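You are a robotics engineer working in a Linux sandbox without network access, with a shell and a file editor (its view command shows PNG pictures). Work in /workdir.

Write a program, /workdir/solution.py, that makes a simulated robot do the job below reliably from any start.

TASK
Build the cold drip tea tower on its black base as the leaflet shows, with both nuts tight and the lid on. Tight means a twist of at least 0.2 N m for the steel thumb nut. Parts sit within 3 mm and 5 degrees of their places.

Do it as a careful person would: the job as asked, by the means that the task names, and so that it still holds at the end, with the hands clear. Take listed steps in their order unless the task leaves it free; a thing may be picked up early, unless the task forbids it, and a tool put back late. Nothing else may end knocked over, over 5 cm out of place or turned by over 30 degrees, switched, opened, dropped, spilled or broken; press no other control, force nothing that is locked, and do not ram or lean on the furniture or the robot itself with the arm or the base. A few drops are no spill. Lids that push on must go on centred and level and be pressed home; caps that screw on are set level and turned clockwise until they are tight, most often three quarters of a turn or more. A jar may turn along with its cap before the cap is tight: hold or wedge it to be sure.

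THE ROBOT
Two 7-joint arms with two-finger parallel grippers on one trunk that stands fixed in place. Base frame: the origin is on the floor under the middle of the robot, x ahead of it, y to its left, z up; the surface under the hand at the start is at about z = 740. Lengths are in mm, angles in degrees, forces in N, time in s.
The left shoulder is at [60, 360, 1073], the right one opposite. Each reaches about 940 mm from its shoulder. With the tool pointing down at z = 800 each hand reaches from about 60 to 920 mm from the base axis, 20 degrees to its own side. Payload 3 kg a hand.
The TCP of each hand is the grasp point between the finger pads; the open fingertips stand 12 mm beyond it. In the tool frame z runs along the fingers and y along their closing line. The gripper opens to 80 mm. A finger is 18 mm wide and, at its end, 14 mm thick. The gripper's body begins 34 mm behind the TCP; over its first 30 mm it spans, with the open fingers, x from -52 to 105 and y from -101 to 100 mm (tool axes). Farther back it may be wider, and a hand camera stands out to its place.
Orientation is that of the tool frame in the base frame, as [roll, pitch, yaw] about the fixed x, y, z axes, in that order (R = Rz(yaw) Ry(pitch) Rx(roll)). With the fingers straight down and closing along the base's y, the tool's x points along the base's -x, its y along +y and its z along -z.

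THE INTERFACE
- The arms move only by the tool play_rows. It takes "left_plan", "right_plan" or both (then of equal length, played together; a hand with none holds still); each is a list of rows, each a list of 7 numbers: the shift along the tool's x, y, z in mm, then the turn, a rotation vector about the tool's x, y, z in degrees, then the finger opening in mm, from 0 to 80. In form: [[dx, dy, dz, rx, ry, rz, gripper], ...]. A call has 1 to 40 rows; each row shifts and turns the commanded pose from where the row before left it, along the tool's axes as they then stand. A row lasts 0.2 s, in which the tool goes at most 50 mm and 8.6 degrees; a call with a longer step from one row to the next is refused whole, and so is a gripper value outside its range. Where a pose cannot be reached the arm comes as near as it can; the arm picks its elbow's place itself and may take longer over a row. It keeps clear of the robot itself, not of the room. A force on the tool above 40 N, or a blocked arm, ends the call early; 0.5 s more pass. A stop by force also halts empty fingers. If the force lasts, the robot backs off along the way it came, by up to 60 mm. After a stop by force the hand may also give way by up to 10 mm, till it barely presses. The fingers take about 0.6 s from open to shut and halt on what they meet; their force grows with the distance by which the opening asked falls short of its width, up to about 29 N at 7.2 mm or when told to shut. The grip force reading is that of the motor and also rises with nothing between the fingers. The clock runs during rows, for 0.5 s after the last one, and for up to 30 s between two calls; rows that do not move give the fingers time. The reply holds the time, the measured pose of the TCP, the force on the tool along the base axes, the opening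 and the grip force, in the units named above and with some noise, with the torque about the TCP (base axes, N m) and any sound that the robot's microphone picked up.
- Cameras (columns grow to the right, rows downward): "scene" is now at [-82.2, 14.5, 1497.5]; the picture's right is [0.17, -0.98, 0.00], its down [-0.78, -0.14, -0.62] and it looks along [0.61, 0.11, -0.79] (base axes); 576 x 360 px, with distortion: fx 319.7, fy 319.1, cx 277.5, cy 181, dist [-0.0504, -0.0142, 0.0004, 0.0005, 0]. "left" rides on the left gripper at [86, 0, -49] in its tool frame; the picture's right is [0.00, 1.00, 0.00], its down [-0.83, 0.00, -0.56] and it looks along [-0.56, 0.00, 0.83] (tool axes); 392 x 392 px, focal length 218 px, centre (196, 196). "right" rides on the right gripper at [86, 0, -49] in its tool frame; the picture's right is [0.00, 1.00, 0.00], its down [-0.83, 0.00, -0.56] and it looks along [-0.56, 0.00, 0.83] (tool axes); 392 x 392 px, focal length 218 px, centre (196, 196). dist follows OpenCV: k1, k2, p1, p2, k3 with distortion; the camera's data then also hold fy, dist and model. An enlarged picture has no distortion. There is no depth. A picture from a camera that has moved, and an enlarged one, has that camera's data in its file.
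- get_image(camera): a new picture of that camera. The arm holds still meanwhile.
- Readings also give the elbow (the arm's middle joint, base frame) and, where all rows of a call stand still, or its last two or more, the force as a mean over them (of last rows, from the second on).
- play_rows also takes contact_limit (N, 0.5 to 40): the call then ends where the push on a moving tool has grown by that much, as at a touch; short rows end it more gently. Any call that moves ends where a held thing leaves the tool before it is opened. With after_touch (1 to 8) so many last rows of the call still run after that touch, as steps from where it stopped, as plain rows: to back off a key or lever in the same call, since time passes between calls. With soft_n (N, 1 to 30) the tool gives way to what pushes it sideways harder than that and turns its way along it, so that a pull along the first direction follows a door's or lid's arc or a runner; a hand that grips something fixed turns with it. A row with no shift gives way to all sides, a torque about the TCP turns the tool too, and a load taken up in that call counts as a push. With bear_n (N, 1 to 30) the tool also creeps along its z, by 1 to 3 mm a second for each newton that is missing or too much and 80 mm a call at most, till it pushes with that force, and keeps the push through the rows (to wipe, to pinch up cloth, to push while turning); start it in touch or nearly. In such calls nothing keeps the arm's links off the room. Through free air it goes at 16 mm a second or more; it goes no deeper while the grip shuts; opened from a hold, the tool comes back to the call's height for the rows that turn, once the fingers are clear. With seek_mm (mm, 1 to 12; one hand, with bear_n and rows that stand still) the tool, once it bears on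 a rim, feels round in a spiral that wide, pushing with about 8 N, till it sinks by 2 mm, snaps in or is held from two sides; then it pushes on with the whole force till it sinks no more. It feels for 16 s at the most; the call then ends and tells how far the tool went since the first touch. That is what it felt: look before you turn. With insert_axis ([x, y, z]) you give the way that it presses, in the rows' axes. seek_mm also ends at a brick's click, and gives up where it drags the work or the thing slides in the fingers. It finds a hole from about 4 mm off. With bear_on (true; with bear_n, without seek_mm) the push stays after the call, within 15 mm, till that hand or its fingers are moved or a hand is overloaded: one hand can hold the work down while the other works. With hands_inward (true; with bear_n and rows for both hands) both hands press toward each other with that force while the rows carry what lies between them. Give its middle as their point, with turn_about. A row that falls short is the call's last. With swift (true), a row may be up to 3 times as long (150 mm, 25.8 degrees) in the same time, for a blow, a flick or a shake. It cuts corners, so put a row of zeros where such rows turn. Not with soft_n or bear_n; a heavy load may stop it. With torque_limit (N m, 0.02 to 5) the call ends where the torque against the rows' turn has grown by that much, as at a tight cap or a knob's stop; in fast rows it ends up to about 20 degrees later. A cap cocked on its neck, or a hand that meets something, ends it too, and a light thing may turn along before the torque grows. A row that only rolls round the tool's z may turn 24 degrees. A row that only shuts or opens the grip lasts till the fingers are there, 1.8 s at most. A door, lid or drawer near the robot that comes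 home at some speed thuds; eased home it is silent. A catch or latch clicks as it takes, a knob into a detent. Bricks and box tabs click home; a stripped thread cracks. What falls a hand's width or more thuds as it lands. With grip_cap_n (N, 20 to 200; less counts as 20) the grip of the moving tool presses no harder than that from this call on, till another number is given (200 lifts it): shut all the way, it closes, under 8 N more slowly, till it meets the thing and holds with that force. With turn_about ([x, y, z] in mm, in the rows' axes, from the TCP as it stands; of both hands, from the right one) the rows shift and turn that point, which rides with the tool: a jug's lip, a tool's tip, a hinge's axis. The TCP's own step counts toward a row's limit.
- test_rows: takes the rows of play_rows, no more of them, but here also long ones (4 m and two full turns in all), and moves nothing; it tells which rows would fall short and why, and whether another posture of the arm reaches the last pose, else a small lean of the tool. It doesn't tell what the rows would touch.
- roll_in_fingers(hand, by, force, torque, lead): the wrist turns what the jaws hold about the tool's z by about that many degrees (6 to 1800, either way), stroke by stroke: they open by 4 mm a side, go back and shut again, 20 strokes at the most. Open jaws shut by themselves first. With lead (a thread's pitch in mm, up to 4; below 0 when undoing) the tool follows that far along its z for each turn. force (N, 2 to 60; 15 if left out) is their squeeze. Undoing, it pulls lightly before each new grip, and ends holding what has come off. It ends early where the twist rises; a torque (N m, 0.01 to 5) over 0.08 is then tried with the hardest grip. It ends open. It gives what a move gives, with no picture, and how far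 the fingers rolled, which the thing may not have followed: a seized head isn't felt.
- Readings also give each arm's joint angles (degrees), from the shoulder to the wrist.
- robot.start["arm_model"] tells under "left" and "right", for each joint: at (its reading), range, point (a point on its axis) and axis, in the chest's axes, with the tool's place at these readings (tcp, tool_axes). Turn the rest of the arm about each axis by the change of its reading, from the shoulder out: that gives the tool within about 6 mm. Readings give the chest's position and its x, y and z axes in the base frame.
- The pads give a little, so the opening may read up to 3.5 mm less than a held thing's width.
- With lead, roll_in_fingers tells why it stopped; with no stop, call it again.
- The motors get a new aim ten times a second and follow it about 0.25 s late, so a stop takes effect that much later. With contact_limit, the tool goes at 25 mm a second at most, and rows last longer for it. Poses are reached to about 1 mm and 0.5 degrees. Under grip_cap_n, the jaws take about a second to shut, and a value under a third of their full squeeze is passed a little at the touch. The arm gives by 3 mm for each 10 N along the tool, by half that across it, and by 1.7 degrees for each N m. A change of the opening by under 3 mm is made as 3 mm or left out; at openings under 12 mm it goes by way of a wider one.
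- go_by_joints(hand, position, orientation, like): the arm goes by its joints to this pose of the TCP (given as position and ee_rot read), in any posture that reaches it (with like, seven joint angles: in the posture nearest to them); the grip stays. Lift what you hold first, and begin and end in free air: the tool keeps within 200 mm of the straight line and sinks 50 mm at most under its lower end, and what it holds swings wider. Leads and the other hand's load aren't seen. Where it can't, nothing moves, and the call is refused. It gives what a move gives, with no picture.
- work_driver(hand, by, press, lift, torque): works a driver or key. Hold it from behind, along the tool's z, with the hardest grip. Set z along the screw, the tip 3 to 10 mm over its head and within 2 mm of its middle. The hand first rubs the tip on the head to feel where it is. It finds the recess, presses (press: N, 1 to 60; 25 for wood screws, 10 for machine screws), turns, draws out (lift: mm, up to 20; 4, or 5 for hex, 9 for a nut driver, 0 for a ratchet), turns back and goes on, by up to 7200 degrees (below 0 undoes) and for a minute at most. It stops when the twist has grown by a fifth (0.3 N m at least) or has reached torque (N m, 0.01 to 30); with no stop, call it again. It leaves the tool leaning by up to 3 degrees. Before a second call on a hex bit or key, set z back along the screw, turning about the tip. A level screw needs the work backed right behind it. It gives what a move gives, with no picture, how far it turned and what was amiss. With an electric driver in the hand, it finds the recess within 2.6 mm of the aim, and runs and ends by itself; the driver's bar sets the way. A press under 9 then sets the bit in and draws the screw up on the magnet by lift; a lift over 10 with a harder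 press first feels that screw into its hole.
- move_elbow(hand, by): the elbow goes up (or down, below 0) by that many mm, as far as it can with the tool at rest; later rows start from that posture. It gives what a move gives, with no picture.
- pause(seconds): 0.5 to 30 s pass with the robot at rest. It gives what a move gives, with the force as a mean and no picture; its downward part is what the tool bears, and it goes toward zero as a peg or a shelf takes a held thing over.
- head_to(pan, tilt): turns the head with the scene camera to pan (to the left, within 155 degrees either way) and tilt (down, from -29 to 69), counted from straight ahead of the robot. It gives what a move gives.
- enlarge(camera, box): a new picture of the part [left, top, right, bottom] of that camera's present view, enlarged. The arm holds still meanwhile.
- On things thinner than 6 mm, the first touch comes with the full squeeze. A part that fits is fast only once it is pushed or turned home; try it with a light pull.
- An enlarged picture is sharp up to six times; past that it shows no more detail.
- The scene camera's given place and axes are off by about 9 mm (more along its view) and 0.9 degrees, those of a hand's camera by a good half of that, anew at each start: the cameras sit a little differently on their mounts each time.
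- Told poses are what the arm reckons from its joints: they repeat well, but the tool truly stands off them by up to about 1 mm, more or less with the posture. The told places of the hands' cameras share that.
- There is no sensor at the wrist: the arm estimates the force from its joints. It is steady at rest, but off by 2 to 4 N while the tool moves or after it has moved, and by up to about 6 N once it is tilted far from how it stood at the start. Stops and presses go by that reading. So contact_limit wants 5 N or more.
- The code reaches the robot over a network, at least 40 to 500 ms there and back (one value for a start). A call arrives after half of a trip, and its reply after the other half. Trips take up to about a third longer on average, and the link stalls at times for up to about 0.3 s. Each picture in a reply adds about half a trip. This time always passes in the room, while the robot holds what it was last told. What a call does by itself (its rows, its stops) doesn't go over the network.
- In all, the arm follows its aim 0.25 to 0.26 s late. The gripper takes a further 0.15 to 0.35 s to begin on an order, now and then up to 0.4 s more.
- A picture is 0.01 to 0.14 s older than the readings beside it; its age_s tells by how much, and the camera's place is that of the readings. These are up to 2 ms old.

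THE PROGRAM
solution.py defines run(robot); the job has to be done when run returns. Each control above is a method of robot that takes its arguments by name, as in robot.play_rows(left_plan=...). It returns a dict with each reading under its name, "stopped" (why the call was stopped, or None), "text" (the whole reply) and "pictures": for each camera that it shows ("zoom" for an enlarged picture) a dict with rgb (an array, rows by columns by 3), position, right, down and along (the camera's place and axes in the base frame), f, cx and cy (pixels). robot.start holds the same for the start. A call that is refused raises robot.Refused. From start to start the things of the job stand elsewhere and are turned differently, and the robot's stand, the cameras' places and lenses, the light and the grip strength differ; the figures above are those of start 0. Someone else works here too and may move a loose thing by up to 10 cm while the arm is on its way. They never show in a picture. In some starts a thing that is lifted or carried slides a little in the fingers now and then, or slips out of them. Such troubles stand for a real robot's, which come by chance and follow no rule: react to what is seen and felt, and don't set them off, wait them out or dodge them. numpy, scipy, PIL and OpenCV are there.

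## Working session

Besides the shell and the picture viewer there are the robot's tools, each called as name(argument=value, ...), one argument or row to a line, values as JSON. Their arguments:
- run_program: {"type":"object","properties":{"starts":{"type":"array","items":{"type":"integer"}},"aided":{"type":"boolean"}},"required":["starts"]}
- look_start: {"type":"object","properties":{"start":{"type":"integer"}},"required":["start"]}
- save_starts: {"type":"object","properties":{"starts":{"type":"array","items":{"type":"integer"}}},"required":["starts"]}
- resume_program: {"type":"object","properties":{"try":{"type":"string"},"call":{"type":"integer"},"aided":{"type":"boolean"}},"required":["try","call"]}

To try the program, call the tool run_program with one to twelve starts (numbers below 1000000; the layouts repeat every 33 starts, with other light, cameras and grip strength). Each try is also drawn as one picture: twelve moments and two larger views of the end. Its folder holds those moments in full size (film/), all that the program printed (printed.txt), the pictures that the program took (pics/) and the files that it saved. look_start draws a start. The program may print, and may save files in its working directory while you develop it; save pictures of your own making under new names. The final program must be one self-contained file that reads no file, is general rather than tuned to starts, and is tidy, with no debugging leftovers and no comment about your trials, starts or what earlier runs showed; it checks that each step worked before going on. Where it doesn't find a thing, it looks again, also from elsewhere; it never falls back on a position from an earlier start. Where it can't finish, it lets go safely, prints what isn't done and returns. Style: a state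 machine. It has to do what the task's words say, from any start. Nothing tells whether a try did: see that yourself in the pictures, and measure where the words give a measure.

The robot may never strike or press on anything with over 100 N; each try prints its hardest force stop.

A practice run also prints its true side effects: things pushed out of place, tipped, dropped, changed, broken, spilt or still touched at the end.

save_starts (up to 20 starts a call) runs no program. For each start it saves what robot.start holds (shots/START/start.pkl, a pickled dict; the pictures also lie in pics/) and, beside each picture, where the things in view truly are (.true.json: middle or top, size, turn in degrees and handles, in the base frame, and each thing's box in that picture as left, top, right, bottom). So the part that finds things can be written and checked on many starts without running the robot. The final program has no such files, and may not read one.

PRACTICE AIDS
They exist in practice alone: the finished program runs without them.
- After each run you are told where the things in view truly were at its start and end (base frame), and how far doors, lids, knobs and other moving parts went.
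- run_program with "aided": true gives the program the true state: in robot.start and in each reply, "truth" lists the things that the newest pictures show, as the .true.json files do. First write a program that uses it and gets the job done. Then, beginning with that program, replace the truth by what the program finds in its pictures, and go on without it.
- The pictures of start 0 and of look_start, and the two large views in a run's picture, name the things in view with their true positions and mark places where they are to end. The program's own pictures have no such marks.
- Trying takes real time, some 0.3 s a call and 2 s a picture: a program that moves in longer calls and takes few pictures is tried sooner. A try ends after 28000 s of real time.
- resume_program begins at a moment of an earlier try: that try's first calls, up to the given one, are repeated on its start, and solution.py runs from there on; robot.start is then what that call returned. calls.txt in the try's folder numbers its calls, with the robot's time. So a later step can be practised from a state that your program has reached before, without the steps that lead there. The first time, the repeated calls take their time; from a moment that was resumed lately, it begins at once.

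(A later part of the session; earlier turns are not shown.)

```bash
cd /workdir && cat src/f_planner.py src/e_scene.py
```

```text
# ---------------------------------------------------------------------------------------------
# Grips, and the choice among them
# ---------------------------------------------------------------------------------------------

# pose is the tool's in the part's frame; seats tells whether the part can go into the tower so.
# Slanted fingers may stay short of that pose, and take a far part with their tips.
# A rough grip is not square to the part, which may turn as the fingers shut.
Grip = namedtuple("Grip", "pose width opening cost seats short rough", defaults=(False, 0.0, False))
# lift is the way from the pose back to where the hand is free.
Pick = namedtuple("Pick", "arm grip pose lift merit")
# tool is the tool's pose for letting go of a part, and pose the part's after that.
Rest = namedtuple("Rest", "tool pose lift useful")

HOVER = 100.0
MOST_TILT = 51.0
TIP_GAP = 2.5               # between the fingertips and what a part rests on


def far_grips(pose, width, opening):
    return [Grip(pose, width, opening, 8 + short, short=short) for short in (6, 12, 17, 21)
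            if short < 11 + width / 5]


def round_grips(height, slanted_height, width, opening):
    """Grips on a standing round part; slanted ones reach farther."""
    grips = [Grip(tool_pose((0, 0, height), 0), width, opening, 0, True)]
    for tilt in (-15, 15, -22, 22, -30, 30, -38, 38, -45, 45):
        grips.append(Grip(tool_pose((0, 0, slanted_height), 0, tilt), width, opening, abs(tilt) / 6))
    grips.append(Grip(tool_pose((0, 0, slanted_height), 0, -22), width, opening, 14, short=6))
    return grips + far_grips(tool_pose((0, 0, slanted_height), 0, -47), width, opening)


def shelf_grips(hole, low):
    """Grips on a shelf.  If it sits low, the hand passes the posts only with a finger in its hole."""
    inner = np.sqrt(hole ** 2 - 9 ** 2)
    grips = [Grip(tool_pose((0, y, 14.5), 0), 29 - inner, 43 - inner, 20 * (not low), True)
             for y in (-(29 + inner) / 2, (29 + inner) / 2)]
    for x, tilt in itertools.product((0, -30, 30, -60, 60), (0, -18, 18, -33, 33, -44, 44)):
        cost = abs(tilt) / 6 + abs(x) / 15
        grips.append(Grip(tool_pose((x, 0, 15 + 2 * bool(tilt)), 0, tilt), 58, 80, cost, not (low or cost)))
    for tilt in (0, -12, 12, -22, 22, -32, 32, -42, 42):
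        inner = np.sqrt(hole ** 2 - (9 + abs(tilt) / 14) ** 2)
        pose = tool_pose(((82 + inner) / 2, -tilt / 12, 16.5), 90, tilt)
        grips.append(Grip(pose, 82 - inner, 80, 8 + abs(tilt) / 3))
    return grips


STANDING_GRIPS = {
    "flask": round_grips(48, 46, 56, 76),
    "dark shelf": shelf_grips(19, low=True),
    "green glass": round_grips(64, 70, 52, 76),
    "sieve": round_grips(57, 53, 14, 40),
    "pale shelf": shelf_grips(16, low=False),
    "first nut": round_grips(16, 17, 25, 48),
    "second nut": round_grips(16, 17, 25, 48),
    "blue glass": round_grips(80, 86, 58, 80),
    "lid": round_grips(28, 29, 18, 44),
}
# For fallen parts: the grip's height on the axis where the fingers lean against it by 45, 90
# and 135 degrees, the width there, and the opening.
FALLEN_GRIPS = {
    "flask": ((44, 28, 16), 56, 76),
    "green glass": ((64, 50, 28), 52, 74),
    "sieve": ((49, 49, 49), 14, 40),
    "first nut": ((15, 10, 6), 25, 48),
    "second nut": ((15, 10, 6), 25, 48),
    "blue glass": ((82, 55, 29), 58, 80),
    "lid": ((10, 10, 8), 59, 80),
}


def grips_for(name, pose):
    if not posture(pose) or name not in FALLEN_GRIPS:
        return STANDING_GRIPS[name]
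    (heights, width, opening), grips = FALLEN_GRIPS[name], []
    for slant, side in itertools.product((0, -15, 15, -30, 30, -38, 38, -45, 45, -50, 50), (-1, 1)):
        tilt = wrapped(side * (lean(pose) + slant))
        tool = tool_pose((0, 0, np.interp(abs(tilt), (45, 90, 135), heights)), 0, tilt)
        grips.append(Grip(tool, width, opening, abs(slant) / 6))
        grips += far_grips(tool, width, opening)[:3] if abs(slant) == 45 else []
    return grips


def rough_grips(name, pose):
    """Grips from any side on a part that lies; they only serve to bring it to a better spot."""
    shape, grips = SHAPES[name], []
    middle = apply(pose, shape.middle)
    for yaw, tilt in itertools.product(range(0, 360, 15), (0, -25, 25, 45)) if posture(pose) == 1 else ():
        tool = inverse(pose) @ tool_pose(middle, yaw, tilt)
        local = apply(inverse(tool), shape.corners)
        width = np.ptp(local[:, 1])
        if width < 75:
            tool = tool @ frame((0, local[:, 1].min() + width / 2, 0))
            grips += [Grip(tool, width, min(80, width + 14), abs(tilt) / 6 + short, short=short, rough=True)
                      for short in ((0, 12) if tilt == 45 else (0,))]
    return grips


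def workable(tools):
    """Which of the tool poses point down enough, with a closing line that is level enough."""
    return (tools[..., 2, 2] < -np.cos(np.radians(MOST_TILT))) & (abs(tools[..., 2, 1]) < 0.45)


def ways_to_rest(shape, grip_pose, opening):
    """For a part held so: pairs of the tool's pose at letting go and the part's, most upright first.

    They are counted from a point of the table.  The part may be let go a little tipped.
    """
    ways = []
    for rest in shape.leans:
        for share, side in itertools.product((0, 0.5, -0.5, 1, -1), (1, -1) if 0 < rest < 180 else (1,)):
            tool = shape.resting(side * rest + share * shape.steady) @ grip_pose
            short = max(0.0, 1.5 - lowest(tool, finger_shape(round(opening)).corners))
            if workable(tool) and short < 4 and lowest(tool, PALM.corners) + short > 3.5:
                ways.append((shifted(tool, short * UP), shape.resting(side * rest)))
            if not shape.steady:
                break
    return ways


def way_back(pick, load):
    """The way to rest in which a part is let go as it lay before; if it was propped up, it will sink."""
    shape, pose = load.shape, pick.pose @ load.pose
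    back = inverse(frame((*apply(pose, shape.middle)[:2], lowest(pose, shape.corners))))
    rest = min(shape.leans, key=lambda angle: abs(angle - lean(pose)))
    return back @ pick.pose, frame(yaw=bearing(pose[:3, 2])) @ shape.resting(rest)


def best_pose(arm, poses, cloud, opening, lift):
    """Of some tool poses that are come at from above, the index of the roomiest, and its merit."""
    ways = np.linspace(0, lift, int(lift / 35) + 2)
    joints, ease = arm.chain.solve(backed(poses[:, None], ways).reshape(-1, 4, 4))
    joints, ease = joints.reshape(len(poses), -1, 7), ease.reshape(len(poses), -1).min(1)

    def merit_of(index, count):
        gap = arm.chain.gaps(joints[index, :count], cloud, opening).min() if ease[index] >= 0 else 0.0
        return 12 * np.log(min(gap, 40) / 3) + 6 * np.log(min(ease[index] + 1, 40)) if gap > 2.5 else -np.inf

    # The whole way down is checked only for those that are best at its end.
    merits, checked = [merit_of(index, 1) for index in range(len(poses))], set()
    while (best := int(np.argmax(merits))) not in checked:
        merits[best] = merit_of(best, len(ways))
        checked.add(best)
    return best, merits[best]


# The wrist's twist, the hand's height, and the direction in which the camera then sees the base.
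BASE_VIEWS = ((0, 1130, 0, 0), (-70, 1070, 0.5, -0.3), (-30, 1070, -0.5, -0.3), (30, 1050, 0, -0.45),
              (90, 1070, 0.5, -0.3), (125, 1070, -0.5, -0.3))


class Planner:
    """Chooses hands, grips and places."""

    def __init__(self, scene, arms):
        self.scene, self.arms = scene, arms
        self.failed = []            # the picks with which the next part could not be taken

    def cloud(self, arm, *left_out):
        """What that arm has to keep clear of while the other is stowed."""
        return np.vstack([cloud_of(self.scene.bodies(*left_out))]
                         + [other.stowed for other in self.arms if other is not arm])

    def cloud_at_seat(self, arm, step):
        return self.cloud(arm, step.part, *[step.support] * bool(step.rim))

    def lift(self, point):
        """How far the hand has to rise from a part that rests at the point till it is free."""
        return max(HOVER, (self.scene.tower_top() + 30 - point[2]) * self.scene.over_base(point, 125))

    def views_of_base(self, arm):
        """Tool poses that show the base from several sides and distances."""
        middle, cloud, found = self.scene.places["base"][:3, 3] + 105 * UP, self.cloud(arm), []
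        outwards = bearing(middle - arm.chain.shoulder)
        for twist, height, aside, down in BASE_VIEWS:
            for share, tilt in itertools.product((1.0, 0.75, 0.5), (0, 10, 20)):
                pose = tool_pose((0, 0, height), outwards + share * twist * arm.chain.sense, tilt)
                camera = pose @ CAMERA_MOUNT
                ray, way = camera[:3, :3] @ [aside * arm.chain.sense, down, 1], middle - camera[:3, 3]
                pose = shifted(pose, way - ray * way[2] / ray[2])
                joints, ease = arm.chain.solve(pose[None])
                if ease[0] > 8 and arm.chain.gaps(joints, cloud, 80)[0] > ROOM:
                    found.append(pose)
                    break
        return found

    def seating(self, arm, step, grip_pose, opening):
        """The best tool pose that seats the part held so, and its merit."""
        seat = self.scene.seat(step)
        poses = seat @ SHAPES[step.part].spins @ grip_pose
        lift = self.scene.tower_top() + 30 - seat[2, 3]
        index, merit = best_pose(arm, poses, self.cloud_at_seat(arm, step), opening, lift)
        return poses[index], merit

    def seaters(self, step):
        """The pairs of arm and grip that can seat the part, each with its merit."""
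        merits = [(arm, grip, self.seating(arm, step, grip.pose, grip.width + 6)[1])
                  for arm in self.arms for grip in STANDING_GRIPS[step.part] if grip.seats]
        return [entry for entry in merits if np.isfinite(entry[2])]

    def picks(self, step, pose, choices):
        """The ways to take the part at that pose, best first; a choice is an arm, a grip and a merit."""
        shape, found = SHAPES[step.part], []
        level = lowest(pose, shape.corners)
        lift = self.lift(np.r_[pose[:2, 3], level])
        if step.rim and self.scene.in_seat(step, pose):
            level = self.scene.seat(step, step.rim)[2, 3] - TIP_GAP / 2
            clouds = {arm: self.cloud_at_seat(arm, step) for arm in self.arms}
        else:
            clouds = {arm: self.cloud(arm, step.part) for arm in self.arms}
        for arm, grip, bonus in choices:
            tools = pose @ shape.spins @ grip.pose
            tools = shifted(tools, -grip.short * unit(tools[:, :3, 2] * [1, 1, 0]))
            deep = np.maximum(0, level + TIP_GAP - lowest(tools, finger_shape(round(grip.opening)).corners))
            tools = backed(tools, deep / way_out(tools)[:, 2].clip(0.1))[workable(tools) & (deep < 10)]
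            for failed in (pick.pose for pick in self.failed if pick.arm is arm):
                tools, bonus = tools[abs((tools - failed) * [40, 40, 40, 1]).max((1, 2)) > 15], bonus - 15
            if len(tools):
                index, merit = best_pose(arm, tools, clouds[arm], grip.opening, lift)
                merit += bonus - grip.cost - 20 * abs(tools[index, 2, 1]) - 50 * arm.camera.dazzled
                found += [Pick(arm, grip, tools[index], lift, merit)] if np.isfinite(merit) else []
        return sorted(found, key=lambda pick: -pick.merit)

    def useful_picks(self, step, pose, seaters):
        """The picks that get a standing part into the tower, or a fallen one more upright."""
        if not posture(pose):
            return self.picks(step, pose, seaters)
        choices = []
        for grip in grips_for(step.part, pose):
            ways = ways_to_rest(SHAPES[step.part], grip.pose, grip.opening)
            if ways and posture(ways[0][1]) < posture(pose):
                choices += [(arm, grip, 0.0) for arm in self.arms]
        return self.picks(step, pose, choices)

    def spots(self, name):
        """Poses on the table with room around them for the part, the best first."""
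        shape, cloud = SHAPES[name], cloud_of(self.scene.bodies(name))
        level, found = np.column_stack([cloud[:, :2], np.full(len(cloud), TABLE + 5)]), []
        yaws = np.arange(0, 180, 30) if shape.symmetry == 180 else [0]
        for x, y, yaw in grid(np.arange(280, 820, 35), np.arange(-420, 420, 35), yaws):
            pose = frame((x, y, TABLE), yaw)
            room = length(level - pose[:3, 3]).min() - shape.radius
            if shape.symmetry == 180 and -55 < room < 70:
                room = shape.distance(apply(inverse(pose), level)).min()
            if room > 22 and self.scene.on_table((x, y), 90):
                found.append((apart(pose, self.scene.places["base"])[0] / 10 - min(room, 70), pose))
        return [pose for _, pose in sorted(found, key=lambda entry: entry[0])]

    def relay(self, step, pick, load, seaters):
        """Where to set a held part down, as upright as can be, so that it can go on from there."""
        arm, opening, spots = pick.arm, pick.grip.opening, self.spots(step.part)[:90]
        cloud, best, most = self.cloud(arm, step.part), None, -np.inf
        ways = ways_to_rest(load.shape, inverse(load.pose), opening)
        for tool, resting in [way_back(pick, load)] if pick.grip.rough else ways:
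            good = tried = 0
            for spot in spots:
                placings, lift = spot @ load.shape.spins, self.lift(spot[:3, 3])
                index, merit = best_pose(arm, placings @ tool, cloud, opening, lift)
                if np.isfinite(merit):
                    onward = self.useful_picks(step, placings[index] @ resting, seaters)
                    good, tried = good + bool(onward), tried + 1
                    merit += onward[0].merit - good if onward else -1000
                    rest = Rest(placings[index] @ tool, placings[index] @ resting, lift, bool(onward))
                    best, most = (rest, merit) if merit > most else (best, most)
                if good == 8 or tried == 24:
                    break
            if good:
                break
        return best

    def detours(self, step, pose, useful):
        """Picks for setting a part down elsewhere, each with the worst posture that is worth it."""
        for pick in useful[:6]:
            yield pick, posture(pose) - 1
        for grips in (grips_for, rough_grips):
            choices = itertools.product(self.arms, grips(step.part, pose), [0.0])
            for pick in self.picks(step, pose, choices)[:6]:
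                yield pick, posture(pose)

    def choose(self, step):
        """How to take the part, and whether it can go straight into the tower."""
        shape, pose, seaters = *self.scene.body(step.part), self.seaters(step)
        if not seaters:
            raise Trouble("neither hand has room to put the part into the tower")
        useful = self.useful_picks(step, pose, seaters)
        if useful and not posture(pose):
            return useful[0], True
        for pick, worst in self.detours(step, pose, useful):
            load = Body(shape, inverse(pick.pose) @ shape.aligned(pose, pick.pose))
            rest = self.relay(step, pick, load, seaters)
            if rest and rest.useful and posture(rest.pose) <= worst:
                return pick, False
        if not self.failed:         # what was found there may be some other thing
            self.scene.mistakes.append(self.scene.middle(step.part))
        self.failed.clear()
        raise Trouble("neither hand can get at the part")
# ---------------------------------------------------------------------------------------------
# The things on the table
# ---------------------------------------------------------------------------------------------

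# A part goes into its support at x along it.  Its foot meets the support at the height "entry"
# and comes to rest at the height "seat", where it is pressed with "press" N.  The fingertips
# have to stay over the height "rim".  Heights are counted from the support's foot.
Step = namedtuple("Step", "part support x entry seat press rim", defaults=(TOUCH, 0.0))
NUT_SEAT = UPPER_SHOULDER + SHELF_THICKNESS
STEPS = (
    Step("flask", "base", 0.0, RING_TOP, PLATE_TOP),
    Step("dark shelf", "base", 0.0, UPPER_SHOULDER, LOWER_SHOULDER),
    Step("green glass", "dark shelf", 0.0, SHELF_THICKNESS, SHELF_THICKNESS - SPIGOT),
    Step("sieve", "green glass", 0.0, GREEN_HEIGHT, GREEN_FLOOR, rim=GREEN_HEIGHT),
    Step("pale shelf", "base", 0.0, POST_TOP, UPPER_SHOULDER),
    Step("first nut", "base", -POST_X, POST_TOP, NUT_SEAT),
    Step("second nut", "base", POST_X, POST_TOP, NUT_SEAT),
    Step("blue glass", "pale shelf", 0.0, SHELF_THICKNESS, SHELF_THICKNESS - SPIGOT),
    Step("lid", "blue glass", 0.0, BLUE_HEIGHT, BLUE_HEIGHT - LID_PLUG, press=12.0),
)
# The plainest parts are looked for first, so that the others cannot be mistaken for them.
SEARCH_ORDER = ("blue glass", "green glass", "flask", "pale shelf", "dark shelf", "lid", "sieve",
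                "first nut", "second nut")
WORK_AREA = ((170, -520), (1040, 560))
SEEN = 0.5                  # the least match of a thing that counts as seen


def kind(name):
    return name.split()[-1]


def away_from(points, shape, fits):
    """The fits that do not have the shape's middle at one of the points."""
    return [fit for fit in fits if all(length(apply(fit.pose, shape.middle) - at) > 12 for at in points)]


class Scene:
    """Where the things are thought to be."""

    def __init__(self):
        self.places = {}            # the pose of each thing that has been found and is not held
        self.built = []             # the parts that are in the tower and have been checked
        self.table = None           # the outline of the table top
        self.disturbed = False      # whether parts may have fallen over
        self.mistakes = []          # points where the next part was not, though it had seemed so

    def body(self, name):
        return Body(SHAPES[name], self.places[name])

    def middle(self, name):
        return apply(self.places[name], SHAPES[name].middle)

    def bodies(self, *left_out):
        return [self.body(name) for name in self.places if name not in left_out]

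    def tower(self):
        return [self.body(name) for name in ["base", *self.built]]

    def over_base(self, point, margin=0.0):
        return (abs(apply(inverse(self.places["base"]), point)[:2]) < np.add((90, 60), margin)).all()

    def tower_top(self):
        return corners_of(*(body for body in self.bodies() if self.over_base(body.pose[:3, 3])))[:, 2].max()

    def seat(self, step, height=None):
        """A part's pose in the middle of its support, or at a height over it."""
        return self.places[step.support] @ frame((step.x, 0, step.seat if height is None else height))

    def place(self, step):
        """The point where a part's foot belongs, however its support sits in the tower."""
        return np.r_[apply(self.places["base"], (step.x, 0, 0))[:2], self.seat(step)[2, 3]]

    def in_seat(self, step, pose):
        """Whether a part at that pose has entered its seat."""
        foot = inverse(self.seat(step, step.entry)) @ pose
        return length(foot[:2, 3]) < 4 and step.seat - step.entry - 4 < foot[2, 3] < -2 and lean(foot) < 10

    def put(self, name, pose):
        """Notes a thing's pose; the whole tower goes along with any of its parts."""
        old = self.places.get(name, pose)
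        pose = SHAPES[name].aligned(pose, old)
        if name == "base" or name in self.built:
            turn = bearing(pose[:3, 0]) - bearing(old[:3, 0]) if SHAPES[name].symmetry == 180 else 0.0
            change = frame((*pose[:2, 3], 0), turn) @ frame((*-old[:2, 3], 0))
            for member in {"base", *self.built} & set(self.places):
                self.places[member] = change @ self.places[member]
        if name not in self.places or name not in ("base", *self.built):
            self.places[name] = pose

    def target(self, name):
        """The shape by which a thing is measured, and the bodies that may hide it."""
        if name == "base":
            return Tower(self.tower()), self.bodies("base", *self.built)
        return SHAPES[name], self.bodies(name)

    def accept(self, name, views, fits, held=()):
        """Notes the fit that matches best, if it matches well enough, and tells whether it does."""
        shape, others = self.target(name)
        twins = [self.middle(other) for other in self.places if other != name and kind(other) == kind(name)]
        fits = away_from(twins, shape, fits)
        bodies = [Body(shape, fit.pose) for fit in fits]
        matches = np.array([fit.quality for fit in fits])
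        for index in np.flatnonzero(matches > SEEN - 0.2):
            matches[index] += 0.2 * colour_match(views, bodies[index], [*others, *held])
            if shape.colour == "edge":      # steel mirrors the table, which blurs its outline
                matches[index] += 0.15 * bareness(views, bodies[index], [*others, *held])
        if matches.max(initial=0) < SEEN:
            return False
        # Of two outlines that both match, the longer one explains more of the picture.
        sizes = [sum(len(view.outline(body, others)[0]) for view in views) for body in bodies]
        self.put(name, fits[np.argmax((matches - SEEN) * sizes)].pose)
        return True

    def find_table(self, views):
        chart = Chart(views, self.bodies(), cell=8.0)
        seen = cv2.morphologyEx(np.uint8(chart.layer("table", 0) > 0.5), cv2.MORPH_OPEN, np.ones((5, 5)))
        things = [body.pose[:2, 3] for body in self.bodies()]
        self.table = cv2.convexHull(np.float32([*chart.cells[seen > 0], *things]))

    def on_table(self, point, margin):
        return cv2.pointPolygonTest(self.table, (float(point[0]), float(point[1])), True) > margin

    def find_leaflet(self, views):
        others = self.bodies("leaflet")
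        for rough in Chart(views, others, cell=4.0).candidates(SHAPES["leaflet"], 1):
            if rough.quality > 0.4:
                leaflet = Body(SHAPES["leaflet"], rough.pose)
                self.places["leaflet"] = measure(views, leaflet, others, reach=45.0, turn=7.0).pose

    def find(self, name, views, around=None, fallen=False, reach=150.0):
        """Looks for a thing on the table, everywhere or around a point, standing or also fallen."""
        shape, others = self.target(name)
        low, high = WORK_AREA if around is None else (around[:2] - reach - 120, around[:2] + reach + 120)
        allowed = None if around is None else lambda cells: length(cells - around[:2]) < reach
        chart = Chart(views, others, low, high)
        standing = [(measure(views, Body(shape, rough.pose), others, reach=9.0), rough.quality)
                    for rough in chart.candidates(shape, 5, allowed)]
        standing = [(fit.quality + colours, fit) for fit, colours in standing if fit.quality > SEEN - 0.15]
        fits = [max(standing, key=lambda entry: entry[0])[1]] if standing else []
        if fallen:
            for point in chart.blobs(shape, 10 if shape.colour == "edge" else 3, allowed):
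                fits += measure_fallen(views, shape, point, others) if self.on_table(point, -10) else []
            fits = [fit for fit in fits if self.on_table(apply(fit.pose, shape.middle), 0)]
        return self.accept(name, views, away_from(self.mistakes, shape, fits))

    def find_all(self, step, views):
        """Looks for every thing whose place is not known, and tells whether all of them are known now."""
        if self.disturbed:
            self.locate("base", views)
            for name in self.review(views):
                del self.places[name]
        if "leaflet" not in self.places:
            self.find_leaflet(views)
        for name in SEARCH_ORDER:
            if name not in self.places:
                self.find(name, views, fallen=self.disturbed)
        if self.disturbed and step.part not in self.places and not self.find_in_tower(step, views):
            self.find_on_top(step.part, views)
        self.find_table(views)
        return len(self.places) == len(SHAPES)

    def find_on_top(self, name, views):
        """Looks for a part on the base plate and the shelves; their own edges match half of any outline."""
        (shape, others), fits = self.target(name), []
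        for board in (body for body in others if body.shape.symmetry == 180):
            x, y, top = board.shape.boxes[0][1]
            for spot in grid((-0.7 * x, 0, 0.7 * x), (-y / 2, y / 2) if y > 36 else [0], [top]):
                fits += measure_fallen(views, shape, apply(board.pose, spot), others, 36.0)
        fits = [fit for fit in fits if fit.quality > SEEN + 0.1]
        return self.accept(name, views, away_from(self.mistakes, shape, fits))

    def find_in_tower(self, step, views):
        """Looks for a part in its seat, or caught on the way into it."""
        shape, others = self.target(step.part)
        seated = measure(views, Body(shape, self.seat(step)), others, 3.0, 2.0)
        offsets = grid(span(3, 1.5), span(3, 1.5), np.arange(0, step.entry - step.seat + 4, 1.5))
        rough = next(search(views, shape, [seated.pose], offsets, others, 1.5))
        slack = resting_slack(shape, rough, side=1.0, height=3.0, tilt=3.0)
        caught = refine(views, Body(shape, rough), others, slack)
        return self.accept(step.part, views, [caught if caught.quality > seated.quality + 0.1 else seated])

    def confirm(self, name, views, held=()):
        """Measures a thing where it is thought to be, and tells whether it is there."""
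        shape, others = self.target(name)
        body, others = Body(shape, self.places[name]), [*others, *held]
        fit = measure(views, body, others, 12.0)
        if name == "base" and not shown(views, body, others, 0.45):
            # A sliver of the tower tells little about its turn, so that is kept if it still matches.
            unturned = best_resting(views, shape, [body.pose], others, 4.0, 1.0, turn=0.02)
            fit = unturned if unturned.quality > fit.quality - 0.08 else fit
        return self.accept(name, views, [fit], held)

    def inspect(self, name, views):
        """Decides anew in which way a part rests where it is."""
        (shape, others), body = self.target(name), self.body(name)
        point = np.r_[self.middle(name)[:2], lowest(body.pose, shape.corners)]
        fits = [measure(views, body, others), *measure_fallen(views, shape, point, others, 18.0)]
        if len(shape.leans) > 1 and point[2] < TABLE + PLATE_TOP + 5 and overlap(body, others) > -10:
            fits += measure_propped(views, shape, point, others)
        return self.accept(name, views, fits)

    def locate(self, name, views, held=()):
        """Measures a thing; if it has been moved, looks around for it."""
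        return self.confirm(name, views, held) or self.find(name, views, self.places[name][:3, 3])

    def review(self, views, held=()):
        """Locates the parts for later steps that the pictures show well, and names those that are gone."""
        gone = []
        for name in (step.part for step in STEPS[len(self.built) + 1:] if step.part in self.places):
            known = self.body(name)
            if shown(views, known, [*self.bodies(name), *held]):
                doubt = min(length(view.eye - known.pose[:3, 3]) for view in views) / 30
                if not self.locate(name, views, held):
                    gone.append(name)
                elif length(corners_of(self.body(name)) - corners_of(known)).max() < doubt:
                    self.places[name] = known.pose
        return gone

    def adjust(self, name, views, held):
        """Corrects a thing's pose by what little of it the pictures show; tells whether it is there."""
        body = self.body(name)
        slack = resting_slack(*body, side=0.8, height=0.2, turn=0.15)
        fit = refine(views, body, [*self.bodies(name), *held], slack, (1.6, 1.1, 0.7))
        if fit.quality > 0.4:
            self.put(name, fit.pose)
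        return fit.quality > 0.4
```

```bash
cd /workdir && cat src/c_vision.py
```

```text
# ---------------------------------------------------------------------------------------------
# Pictures
# ---------------------------------------------------------------------------------------------

# A colour is a stretch in (log red/green, log blue/green) counted from the table's own colour,
# with a tolerance, and a range of log brightness counted from the table's.
COLOURS = {
    "table": ((0.0, 0.0), (0.01, -0.01), 0.035, (-0.9, 0.4)),
    "amber": ((0.56, -0.45), (0.80, -1.30), 0.12, (-1.6, 0.4)),
    "green": ((-0.28, -0.33), (-0.45, -0.50), 0.12, (-1.4, 0.3)),
    "blue": ((-0.12, 0.25), (-0.34, 0.42), 0.09, (-1.2, 0.4)),
    "walnut": ((0.20, 0.01), (0.50, -0.28), 0.08, (-1.3, 0.1)),
    "pale": ((0.14, -0.17), (0.23, -0.38), 0.055, (-0.35, 0.8)),
    "brass": ((0.08, -0.15), (0.35, -1.10), 0.11, (-1.3, 1.0)),
    "steel": ((0.075, 0.04), (0.0, 0.18), 0.035, (-0.5, 1.2)),
    "paper": ((0.075, 0.03), (0.11, 0.02), 0.04, (-0.5, 0.8)),
    "black": ((0.05, 0.10), (0.12, 0.03), 0.06, (-2.5, -0.45)),
}
TABLE_TINT = (0.01, -0.19)

Marks = namedtuple("Marks", "points planes noise worth")


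def sample(image, pixels):
    """The image at pixel coordinates (whose whole numbers are pixel corners); 0 outside it."""
    flat = (pixels.reshape(-1, 2) - 0.5).astype(np.float32)
    padded = np.zeros((len(flat) // 256 + 1, 256, 2), np.float32)
    padded.reshape(-1, 2)[:len(flat)] = flat
    values = cv2.remap(image, padded, None, cv2.INTER_LINEAR, borderMode=cv2.BORDER_CONSTANT)
    return values.reshape(-1, *image.shape[2:])[:len(flat)].reshape(*pixels.shape[:-1], *image.shape[2:])


class Camera:
    """A camera's calibration: how its true pose and colours differ from the told ones."""

    def __init__(self):
        self.mount = np.eye(4)      # the true pose in the frame of the told one
        self.offsets = []           # of the told pose from the one that the tool's readings give
        self.tints = [TABLE_TINT]
        self.glare = []             # of each picture, the share that is blown out to white

    @property
    def dazzled(self):
        return sum(self.glare) > 0.15 * len(self.glare)

    def nominal_pose(self, told):
        if not self.offsets:
            return told
        offset = np.median(self.offsets, axis=0)
        return pose_of(told[:3, 3] - offset[:3], rotation(-offset[3:]) @ told[:3, :3])


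class View:
    """One picture, with its geometry, its colours and its edges."""

    def __init__(self, picture, camera):
        self.rgb, self.camera = picture["rgb"], camera
        axes = np.array([picture["right"], picture["down"], picture["along"]], float).T
        self.told = pose_of(picture["position"], Rotation.from_matrix(axes).as_matrix())
        self.focal = np.array([picture["f"], picture.get("fy", picture["f"])])
        self.centre = np.array([picture["cx"], picture["cy"]])
        self.radial = picture.get("dist", (0, 0))[:2]
        self.size = np.array(self.rgb.shape[1::-1])
        self.riders = []            # bodies that ride with the camera, in its nominal frame
        self.cache = {}
        camera.glare.append(np.mean(self.rgb >= 250))
        self.place()

    def place(self):
        self.nominal = self.camera.nominal_pose(self.told)
        self.pose = self.nominal @ self.camera.mount
        self.eye = self.pose[:3, 3]

    def blockers(self, bodies):
        return [Body(body.shape, self.nominal @ body.pose) for body in self.riders] + list(bodies)

    def project(self, points):
        local = (points - self.eye) @ self.pose[:3, :3]
        flat = local[..., :2] / np.maximum(local[..., 2:], 1.0)
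        if any(self.radial):
            square = np.minimum((flat ** 2).sum(-1, keepdims=True), 2.0)
            flat = flat * (1 + self.radial[0] * square + self.radial[1] * square ** 2)
        return np.clip(self.centre + self.focal * flat, -2e4, 2e4)

    def contains(self, pixels, border=0.0):
        return ((pixels > border) & (pixels < self.size - border)).all(-1)

    def grain(self, points):
        """The width of a pixel at these points."""
        return (points - self.eye) @ self.pose[:3, 2] / self.focal[0]

    def tones(self):
        """Tint and brightness of each pixel, counted from those of the table."""
        logs = np.log(cv2.GaussianBlur(self.rgb.astype(np.float32), (0, 0), 0.8) + 4)
        tones = np.dstack([logs[..., 0] - logs[..., 1], logs[..., 2] - logs[..., 1], logs.mean(2)])
        pixels = tones[::3, ::3].reshape(-1, 3)
        pixels = pixels[pixels[:, 2] > 4.2]
        known = self.camera.tints[1:]
        tint = np.median(known or self.camera.tints, axis=0)
        if len(known) < 3:
            near = pixels[length(pixels[:, :2] - tint) < 0.11]
            greenest = near[near[:, 0] <= np.percentile(near[:, 0], 30)] if len(near) > 50 else near
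            tint = np.median(greenest[:, :2], axis=0) if len(greenest) else tint
        for _ in range(4):
            table = pixels[length(pixels[:, :2] - tint) < 0.03]
            if len(table) < 0.08 * self.size.prod() / 9:
                return tones - np.float32([*np.median(known or self.camera.tints, axis=0), 4.8])
            tint = table[:, :2].mean(0)
        self.camera.tints.append(tint)
        return tones - np.float32([*tint, np.median(table[:, 2])])

    def colour(self, name):
        """For each pixel, from 0 to 1, how well it has that colour."""
        if name not in self.cache:
            light = self.tones[..., 2]
            if name == "hole":
                self.cache[name] = np.clip((cv2.dilate(light, np.ones((9, 9))) - light - 0.3) / 0.6, 0, 1)
            elif name == "edge":
                self.cache[name] = np.clip(length(np.dstack(self.slopes(0.9))) / 8 - 0.5, 0, 1)
            else:
                start, end, tolerance, (darkest, brightest) = COLOURS[name]
                tint, along = self.tones[..., :2] - start, np.subtract(end, start)
                share = np.clip(tint @ along / (along @ along), 0, 1)
                miss = length(tint - share[..., None] * along) / tolerance
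                miss += np.maximum(0, np.maximum(darkest - light, light - brightest)) / 0.15
                self.cache[name] = np.exp(-miss ** 3 / 2).astype(np.float32)
        return self.cache[name]

    def slopes(self, blur):
        """The three channels' gradients along the picture's x and y."""
        smooth = cv2.GaussianBlur(self.rgb.astype(np.float32), (0, 0), blur)
        return [cv2.Sobel(smooth, cv2.CV_32F, dx, 1 - dx, scale=blur / 8) for dx in (1, 0)]

    def directions(self, blur):
        """For each pixel, the edge's direction as a doubled angle, weighted from 0 to 1."""
        gx, gy = self.slopes(max(0.7, blur / 2))
        xx, yy, xy = (gx * gx).sum(2), (gy * gy).sum(2), (gx * gy).sum(2)
        doubled = np.dstack([xx - yy, 2 * xy]) / (xx + yy + 9.0)[..., None]
        return cv2.GaussianBlur(doubled, (0, 0), max(0.5, blur / 2))

    def outline(self, body, others):
        """The body's edge points that this picture should show, with their normals in it."""
        points, tangents = outline_of(body, self.eye, self.blockers(others))
        pixels = self.project(points)
        seen = self.contains(pixels, 3)
        along = unit(self.project(points[seen] + 0.01 * tangents[seen]) - pixels[seen])
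        return points[seen], np.stack([-along[:, 1], along[:, 0]], 1)

    def share(self, body, others):
        """How much of the body's outline this picture should show, from 0 to 1."""
        if not self.contains(self.project(body.pose[:3, 3]), -100):
            return 0.0
        return len(self.outline(body, others)[0]) / max(len(outline_of(body, self.eye, [])[0]), 1)

    def marks(self, body, others, reach):
        """The picture's edges within reach of the body's outline, and how many were looked for.

        Each mark is a point of the body and the plane through the eye, in the camera's axes,
        in which the picture shows it.  Marks are worth more where few edges run their way.
        """
        points, normals = self.outline(body, others)
        if len(points) < 5:
            return Marks(np.zeros((0, 3)), np.zeros((0, 3)), np.zeros(0), np.zeros(0)), 0
        if "slopes" not in self.cache:
            self.cache["slopes"] = self.slopes(0.9)
        grain, pixels = self.grain(points), self.project(points)
        width = np.maximum(reach / grain, 1.5)[:, None]
        steps = np.linspace(-1.3, 1.3, 2 * int(min(width.max() * 2, 40)) + 5)
        probes = pixels[:, None] + (width * steps)[..., None] * normals[:, None]
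        gx, gy = (sample(image, probes) for image in self.cache["slopes"])
        nx, ny = normals[:, None, :1], normals[:, None, 1:]
        across, along = length(gx * nx + gy * ny), length(gy * nx - gx * ny)
        peak = (across[:, 1:-1] >= across[:, 2:]) & (across[:, 1:-1] > across[:, :-2])
        peak &= (across > 1.5 * along + 1.2)[:, 1:-1]
        merit = peak * np.sqrt(across[:, 1:-1]) * np.exp(-0.5 * steps[1:-1] ** 2)
        rows, best = np.arange(len(points)), merit.argmax(1) + 1
        a, b, c = (across[rows, best + shift] for shift in (-1, 0, 1))
        fine = np.clip(0.5 * (a - c) / np.minimum(a - 2 * b + c, -1e-6), -1, 1)
        found = pixels + normals * width * (steps[best] + fine * (steps[1] - steps[0]))[:, None]
        rays = (found - self.centre) / self.focal
        planes = unit(np.column_stack([normals, -(normals * rays).sum(1)]))
        good = (merit.max(1) > 0) & self.contains(found, 2)
        noise = np.hypot(0.3 * grain, 0.08) * np.sqrt(1 + 16 / np.maximum(b, 1) ** 2)
        spread = normals.T @ normals / len(points) + 0.05 * np.eye(2)
        worth = (normals @ np.linalg.inv(spread) * normals).sum(1)
        own = apply(inverse(body.pose), points)
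        return Marks(own[good], planes[good], noise[good], 0.55 * worth[good]), len(points)

    def free_mask(self, others):
        """1 where none of the other bodies covers the picture."""
        mask = np.ones(self.rgb.shape[:2], np.float32)
        for body in self.blockers(others):
            for hull in body.shape.hulls:
                corners = apply(body.pose, hull)
                corners = corners[self.grain(corners) > 0.02]
                if len(corners) > 2:
                    cv2.fillConvexPoly(mask, cv2.convexHull(self.project(corners).astype(np.int32)), 0.0)
        return cv2.erode(mask, np.ones((7, 7)))


# ---------------------------------------------------------------------------------------------
# Measuring a thing by its outline
# ---------------------------------------------------------------------------------------------

Fit = namedtuple("Fit", "pose quality")
Sighting = namedtuple("Sighting", "view marks weight")


def misses(marks, view, pose):
    """How far each mark's point lies off its plane, and how that changes as the body moves."""
    planes = marks.planes @ view.pose[:3, :3].T
    miss = ((apply(pose, marks.points) - view.eye) * planes).sum(1)
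    local = planes @ pose[:3, :3]
    return miss, np.hstack([local, np.radians(np.cross(marks.points, local))])


def trust(marks, miss, reach):
    """The marks' weights: stray ones count little, and neighbours share their errors."""
    scale = np.maximum(reach / 3, 1.5 * marks.noise)
    return 1 / (marks.noise ** 2 * (1 + (miss / scale) ** 2) ** 2 * 4)


def refine(views, body, others, slack, reaches=(2.0, 1.2, 0.7), prior=None):
    """Fits a body's pose to the pictures.

    slack is a 6 x 6 matrix whose columns are the motions, in the body's own axes, by which it
    is likely to be off the prior pose.  The quality is the share of its outline that was seen.
    """
    prior = body.pose if prior is None else prior
    pose = body.pose
    for reach in reaches:
        found = [view.marks(Body(body.shape, pose), others, reach) for view in views]
        for _ in range(4):
            away = inverse(prior) @ pose
            state = np.linalg.pinv(slack) @ np.r_[away[:3, 3], rotation_vector(away[:3, :3])]
            normal, pull = np.eye(6), -state
            for view, (marks, _) in zip(views, found):
                miss, change = misses(marks, view, pose)
                change, weight = change @ slack, trust(marks, miss, reach)
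                normal += change.T @ (change * weight[:, None])
                pull -= change.T @ (miss * weight)
            pose = pose @ motion(slack @ np.linalg.solve(normal, pull))
    hits = sum(marks.worth[abs(misses(marks, view, pose)[0]) < 0.25 + 2 * marks.noise].sum()
               for view, (marks, _) in zip(views, found))
    return Fit(pose, hits / max(30, sum(count for _, count in found)))


def search(views, shape, poses, offsets, others, step):
    """The poses, moved by the offsets, at which the outline matches: the best first, and no two alike."""
    fields = []
    for view in views:
        grain = view.grain(poses[0][:3, 3])
        fields.append(view.directions(min(12.0, 0.7 * step / max(grain, 0.01))))
    scores = np.zeros((len(poses), len(offsets)))
    for pose, total in zip(poses, scores):
        count = 0
        for view, field in zip(views, fields):
            points, normals = view.outline(Body(shape, pose), others)
            stride = len(points) // 160 + 1
            points, (nx, ny) = points[::stride], normals[::stride].T
            if len(points):
                seen = sample(field, view.project(points + offsets[:, None]))
                total += seen[..., 0] @ (nx * nx - ny * ny) + seen[..., 1] @ (2 * nx * ny)
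                count += len(points)
        total /= max(count, 20)
    while scores.max() > -np.inf:
        turn, shift = np.unravel_index(scores.argmax(), scores.shape)
        yield shifted(poses[turn], offsets[shift])
        alike = [apart(pose, poses[turn])[1] < 20 for pose in poses]
        scores[np.ix_(alike, length(offsets - offsets[shift]) < 3.1 * step)] = -np.inf


def resting_slack(shape, pose, side=5.0, height=0.4, turn=3.0, tilt=0.03):
    """The slack of a thing that rests on something level."""
    to_own = np.kron(np.eye(2), pose[:3, :3].T)
    turns = shape.symmetry is not None or posture(pose) == 1
    return to_own @ np.diag([side, side, height, tilt, tilt, turn if turns else 0.0])


def best_resting(views, shape, poses, others, reach, step, **slack):
    """The best fit of a resting shape within reach of any of the poses.

    The shadows and highlights of one that lies look much like its outline, so several are compared.
    """
    offsets = grid(span(reach, step), span(reach, step), [0])
    count = max(16 // len(views), 2) if posture(poses[0]) == 1 else 1
    fits = [refine(views, Body(shape, rough), others, resting_slack(shape, rough, **slack),
                   (1.6 * step, 1.1 * step, 0.7))
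            for rough in itertools.islice(search(views, shape, poses, offsets, others, step), count)]
    return max(fits, key=lambda fit: fit.quality)


def measure(views, body, others, reach=6.0, turn=6.0):
    """Looks for a resting body within reach of where it is thought to be, and measures it."""
    shape, pose = body
    if posture(pose) == 1 or shape.symmetry in (180, 360):
        yaws = span(turn, 1.5)
    else:
        yaws = span((shape.symmetry or 0) / 2, 5.0)
    poses = [turned_by(pose, yaw) for yaw in yaws]
    return best_resting(views, shape, poses, others, reach, max(1.0, reach / 9))


def shown(views, body, others, share=0.6):
    """Whether one of the pictures should show that share of the body's outline."""
    return any(view.share(body, others) > share for view in views)


def clearest(views, body, others, count):
    """The pictures that show most of the body, and show it largest."""
    merits = [view.share(body, others) ** 2 / max(view.grain(body.pose[:3, 3]), 0.2) for view in views]
    return [views[index] for index in np.argsort(merits)[::-1][:count] if merits[index] > 0]


def measure_fallen(views, shape, point, others, reach=27.0):
    """For each way in which the shape can rest, its best fit near the point."""
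    views, fits = clearest(views, Body(shape, frame(point)), others, 4), []
    step = min(3.0, max(shape.radius / 15, reach / 18))
    for angle in shape.leans if views else ():
        lies = 0 < angle < 180
        yaws = np.arange(0, 180, 7.5) if lies or shape.symmetry == 180 else [0.0]
        for flip in (0, 180) if lies else (0,):
            poses = [frame(point, flip + yaw) @ shape.resting(angle) for yaw in yaws]
            rough = best_resting(views, shape, poses, others, reach, step).pose
            fits.append(measure(views, Body(shape, rough), others, 4.0))
    if shape.symmetry == 180 and fits and 0.2 < fits[0].quality < 0.85:
        fits.append(measure_tilted(views, Body(shape, fits[0].pose), others))
    return [fit for fit in fits if shown(views, Body(shape, fit.pose), others)
            and overlap(Body(shape, fit.pose), others) < shape.radius / 3]


def measure_tilted(views, body, others):
    """The fit of a board that lies about there, but with one edge raised by another body."""
    shape, level = body
    poses = [level @ frame((0, 0, 0), *angles) for angles in grid(span(4, 4), span(16, 4), span(24, 8))]
    poses = [shifted(pose, (level[2, 3] - lowest(pose, shape.corners)) * UP) for pose in poses]
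    rough = best_resting(views, shape, poses, others, 24.0, 3.0, height=0.7, tilt=3.0).pose
    return refine(views, Body(shape, rough), others, resting_slack(shape, rough, height=2.0, tilt=3.0))


def measure_propped(views, shape, point, others):
    """The fit, if there is one, of a round shape that has one end on the table and one on another body."""
    poses = [frame((*point[:2], TABLE), yaw) @ shape.resting(angle)
             for angle in range(20, 165, 8) for yaw in range(0, 360, 8)]
    fit = best_resting(views, shape, poses, others, 18.0, 2.0, height=0.7, tilt=3.0)
    return [fit] if abs(overlap(Body(shape, fit.pose), others)) < 4 else []


def measure_held(view, load):
    """Measures the pose, in the tool's frame, of a body in the fingers; it may have slid."""
    shape, held = load
    turn, offset = held[:3, :3].T, held[:3, 3]
    to_own = np.block([[turn, turn @ np.radians(np.cross(np.eye(3), offset)).T], [0 * turn, turn]])

    def fitted(pose, slide):
        slack = to_own @ np.diag([slide, 0.5, slide, 0.4, slide, 0.6])
        return refine([view], Body(shape, pose), [], slack, (1.8, 1.1, 0.7))

    best = fitted(view.tool @ held, 0.6)
    for aside, swing, step in ((5, 12, 1.0), (16, 64, 1.5)):
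        offsets = grid(span(aside, step), [0], np.arange(-aside, 14 + aside, step)) @ view.tool[:3, :3].T
        poses = [view.tool @ frame(pitch=pitch) @ held for pitch in span(swing, 3 * step)]
        fit = fitted(next(search([view], shape, poses, offsets, [], step)), 3.0)
        best = fit if fit.quality > best.quality + 0.06 else best
        if best.quality > 0.6:
            break
    return Fit(inverse(view.tool) @ best.pose, best.quality)


def colour_match(views, body, others=()):
    """How well the body's own colours show where it is thought to be, from 0 to 1."""
    total, weights = 0.0, 1e-6
    for view in views:
        mask = view.free_mask(others)
        for colour, points, weight in body.shape.patches:
            if colour != "hole" and (weight > 0) != (colour == "table"):
                pixels = view.project(apply(body.pose, points))
                free = sample(mask, pixels)
                total += weight * (sample(view.colour(colour), pixels) * free).mean()
                weights += max(weight, 0) * free.mean()
    return total / weights


def bareness(views, body, others):
    """From -1 to 1, how much of what shows around a body is bare table."""
    shape, total, seen = body.shape, 0.0, 0.0
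    ring = disc(shape.radius + 14, TABLE, shape.radius + 2) + apply(body.pose, shape.middle) * [1, 1, 0]
    for view in clearest(views, body, others, 4):
        pixels = view.project(ring)
        free = sample(view.free_mask([body, *others]), pixels)
        total += ((2 * sample(view.colour("table"), pixels) - 1) * free).mean()
        seen += free.mean()
    return total / max(seen, 0.3)


def sight_base(view, guess, reach):
    """Fits the bare base to one picture of a camera whose mount is not yet known."""
    poses = [guess @ frame(yaw=yaw) for yaw in span(6, 2.0)]
    offsets = grid(span(reach, 2.5), span(reach, 2.5), span(10, 5.0))
    pose = next(search([view], ROUGH_BASE, poses, offsets, [], 2.5))
    slack = np.diag([8.0, 8.0, 8.0, 1.0, 1.0, 3.0])
    pose = refine([view], Body(ROUGH_BASE, pose), [], slack, (6.0, 4.0, 2.5)).pose
    fit = refine([view], Body(SHAPES["base"], pose), [], slack, (2.0, 1.2, 0.8))
    marks = view.marks(Body(SHAPES["base"], fit.pose), [], 0.8)[0]
    return fit, Sighting(view, marks, trust(marks, misses(marks, view, fit.pose)[0], 0.8))


def calibrate(camera, sightings, base):
    """Finds the camera's mount from its sightings of the base.

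    Returns the base's pose, and the median miss in the sighting that agrees least.
    """
    spread = np.array([8.0, 8.0, 8.0, 0.8, 0.8, 0.8, 50.0, 50.0, 10.0])
    for _ in range(6):
        state = np.r_[camera.mount[:3, 3], rotation_vector(camera.mount[:3, :3]), 0, 0, 0]
        normal, pull, worst = np.diag(spread ** -2), -state / spread ** 2, 0.0
        for view, marks, weight in sightings:
            view.place()
            miss, change = misses(marks, view, base)
            local = apply(inverse(view.pose) @ base, marks.points)
            own = -np.hstack([marks.planes, np.radians(np.cross(local, marks.planes))])
            # The arm's own error differs a little from view to view; it is solved for and dropped.
            columns = np.hstack([own, change[:, [0, 1, 5]], own * [0.25, 0.25, 0.25, 0.04, 0.04, 0.04]])
            block, side = columns.T @ (columns * weight[:, None]), -columns.T @ (miss * weight)
            gain = block[:9, 9:] @ np.linalg.inv(block[9:, 9:] + np.eye(6))
            normal += block[:9, :9] - gain @ block[9:, :9]
            pull += side[:9] - gain @ side[9:]
            worst = max(worst, float(np.median(abs(miss))))
        step = np.linalg.solve(normal, pull)
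        camera.mount = camera.mount @ motion(step[:6])
        base = base @ frame((step[6], step[7], 0), step[8])
    return base, worst


# ---------------------------------------------------------------------------------------------
# Finding things by their colours
# ---------------------------------------------------------------------------------------------

class Chart:
    """The colours that some pictures show at each height over a stretch of the table."""

    def __init__(self, views, others, low=(170, -560), high=(1080, 640), cell=2.0):
        self.views, self.cell, self.low = views, cell, np.array(low, float)
        xs, ys = np.arange(low[0], high[0], cell), np.arange(low[1], high[1], cell)
        self.cells = grid(xs, ys).reshape(len(xs), len(ys), 2)
        self.masks = [view.free_mask(others) for view in views]
        self.layers = {}

    def layer(self, colour, height):
        if (colour, height) not in self.layers:
            points = np.dstack([self.cells, np.full(self.cells.shape[:2], TABLE + height)])
            total = 0.0
            for view, mask in zip(self.views, self.masks):
                total += sample(np.dstack([view.colour(colour) * mask, mask]), view.project(points))
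            self.layers[colour, height] = total[..., 0] / np.maximum(total[..., 1], 0.5)
        return self.layers[colour, height]

    def scores(self, patches):
        score = 0.0
        for colour, points, weight in patches:
            half = int(abs(points[:, :2]).max() / self.cell) + 1
            kernel = np.zeros((2 * half + 1, 2 * half + 1), np.float32)
            np.add.at(kernel, tuple(np.rint(points[:, :2] / self.cell).astype(int).T + half), 1 / len(points))
            layer = self.layer(colour, int(round(points[:, 2].mean() / 2)) * 2)
            score += weight * cv2.filter2D(layer, -1, kernel, borderType=cv2.BORDER_CONSTANT)
        return score / sum(weight for _, _, weight in patches if weight > 0)

    def peaks(self, score, count, allowed, least):
        """The indices of the best few cells that lie apart from each other."""
        score = np.where(allowed(self.cells), score, -1) if allowed else score.copy()
        for _ in range(count):
            index = np.unravel_index(score.argmax(), score.shape)
            if score[index] > least:
                yield index
            score[length(self.cells - self.cells[index]) < 30] = -1

    def candidates(self, shape, count, allowed=None):
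        """The places where the colours of the standing shape match best, as fits."""
        yaws = np.arange(0, shape.symmetry, 6.0) if (shape.symmetry or 0) > 30 else [0.0]
        scores = np.dstack([self.scores([(colour, apply(frame(yaw=yaw), points), weight)
                                         for colour, points, weight in shape.patches]) for yaw in yaws])
        return [Fit(frame([*self.cells[index], TABLE], yaws[scores[index].argmax()]), scores[index].max())
                for index in self.peaks(scores.max(2), count, allowed, 0.15)]

    def blobs(self, shape, count, allowed=None):
        """The points of the table where the shape's colour shows, with bare table around it."""
        height = min(shape.middle[2], abs(shape.corners[:, 0]).max()) * 0.7
        inside = self.scores([(shape.colour, disc(0.7 * shape.radius, height), 1.0)])
        around = self.scores([("table", disc(shape.radius + 25, height, shape.radius + 10), 1.0)])
        return [np.array([*self.cells[index], TABLE])
                for index in self.peaks(inside * (0.1 + around), count, allowed, 0.03)]
```

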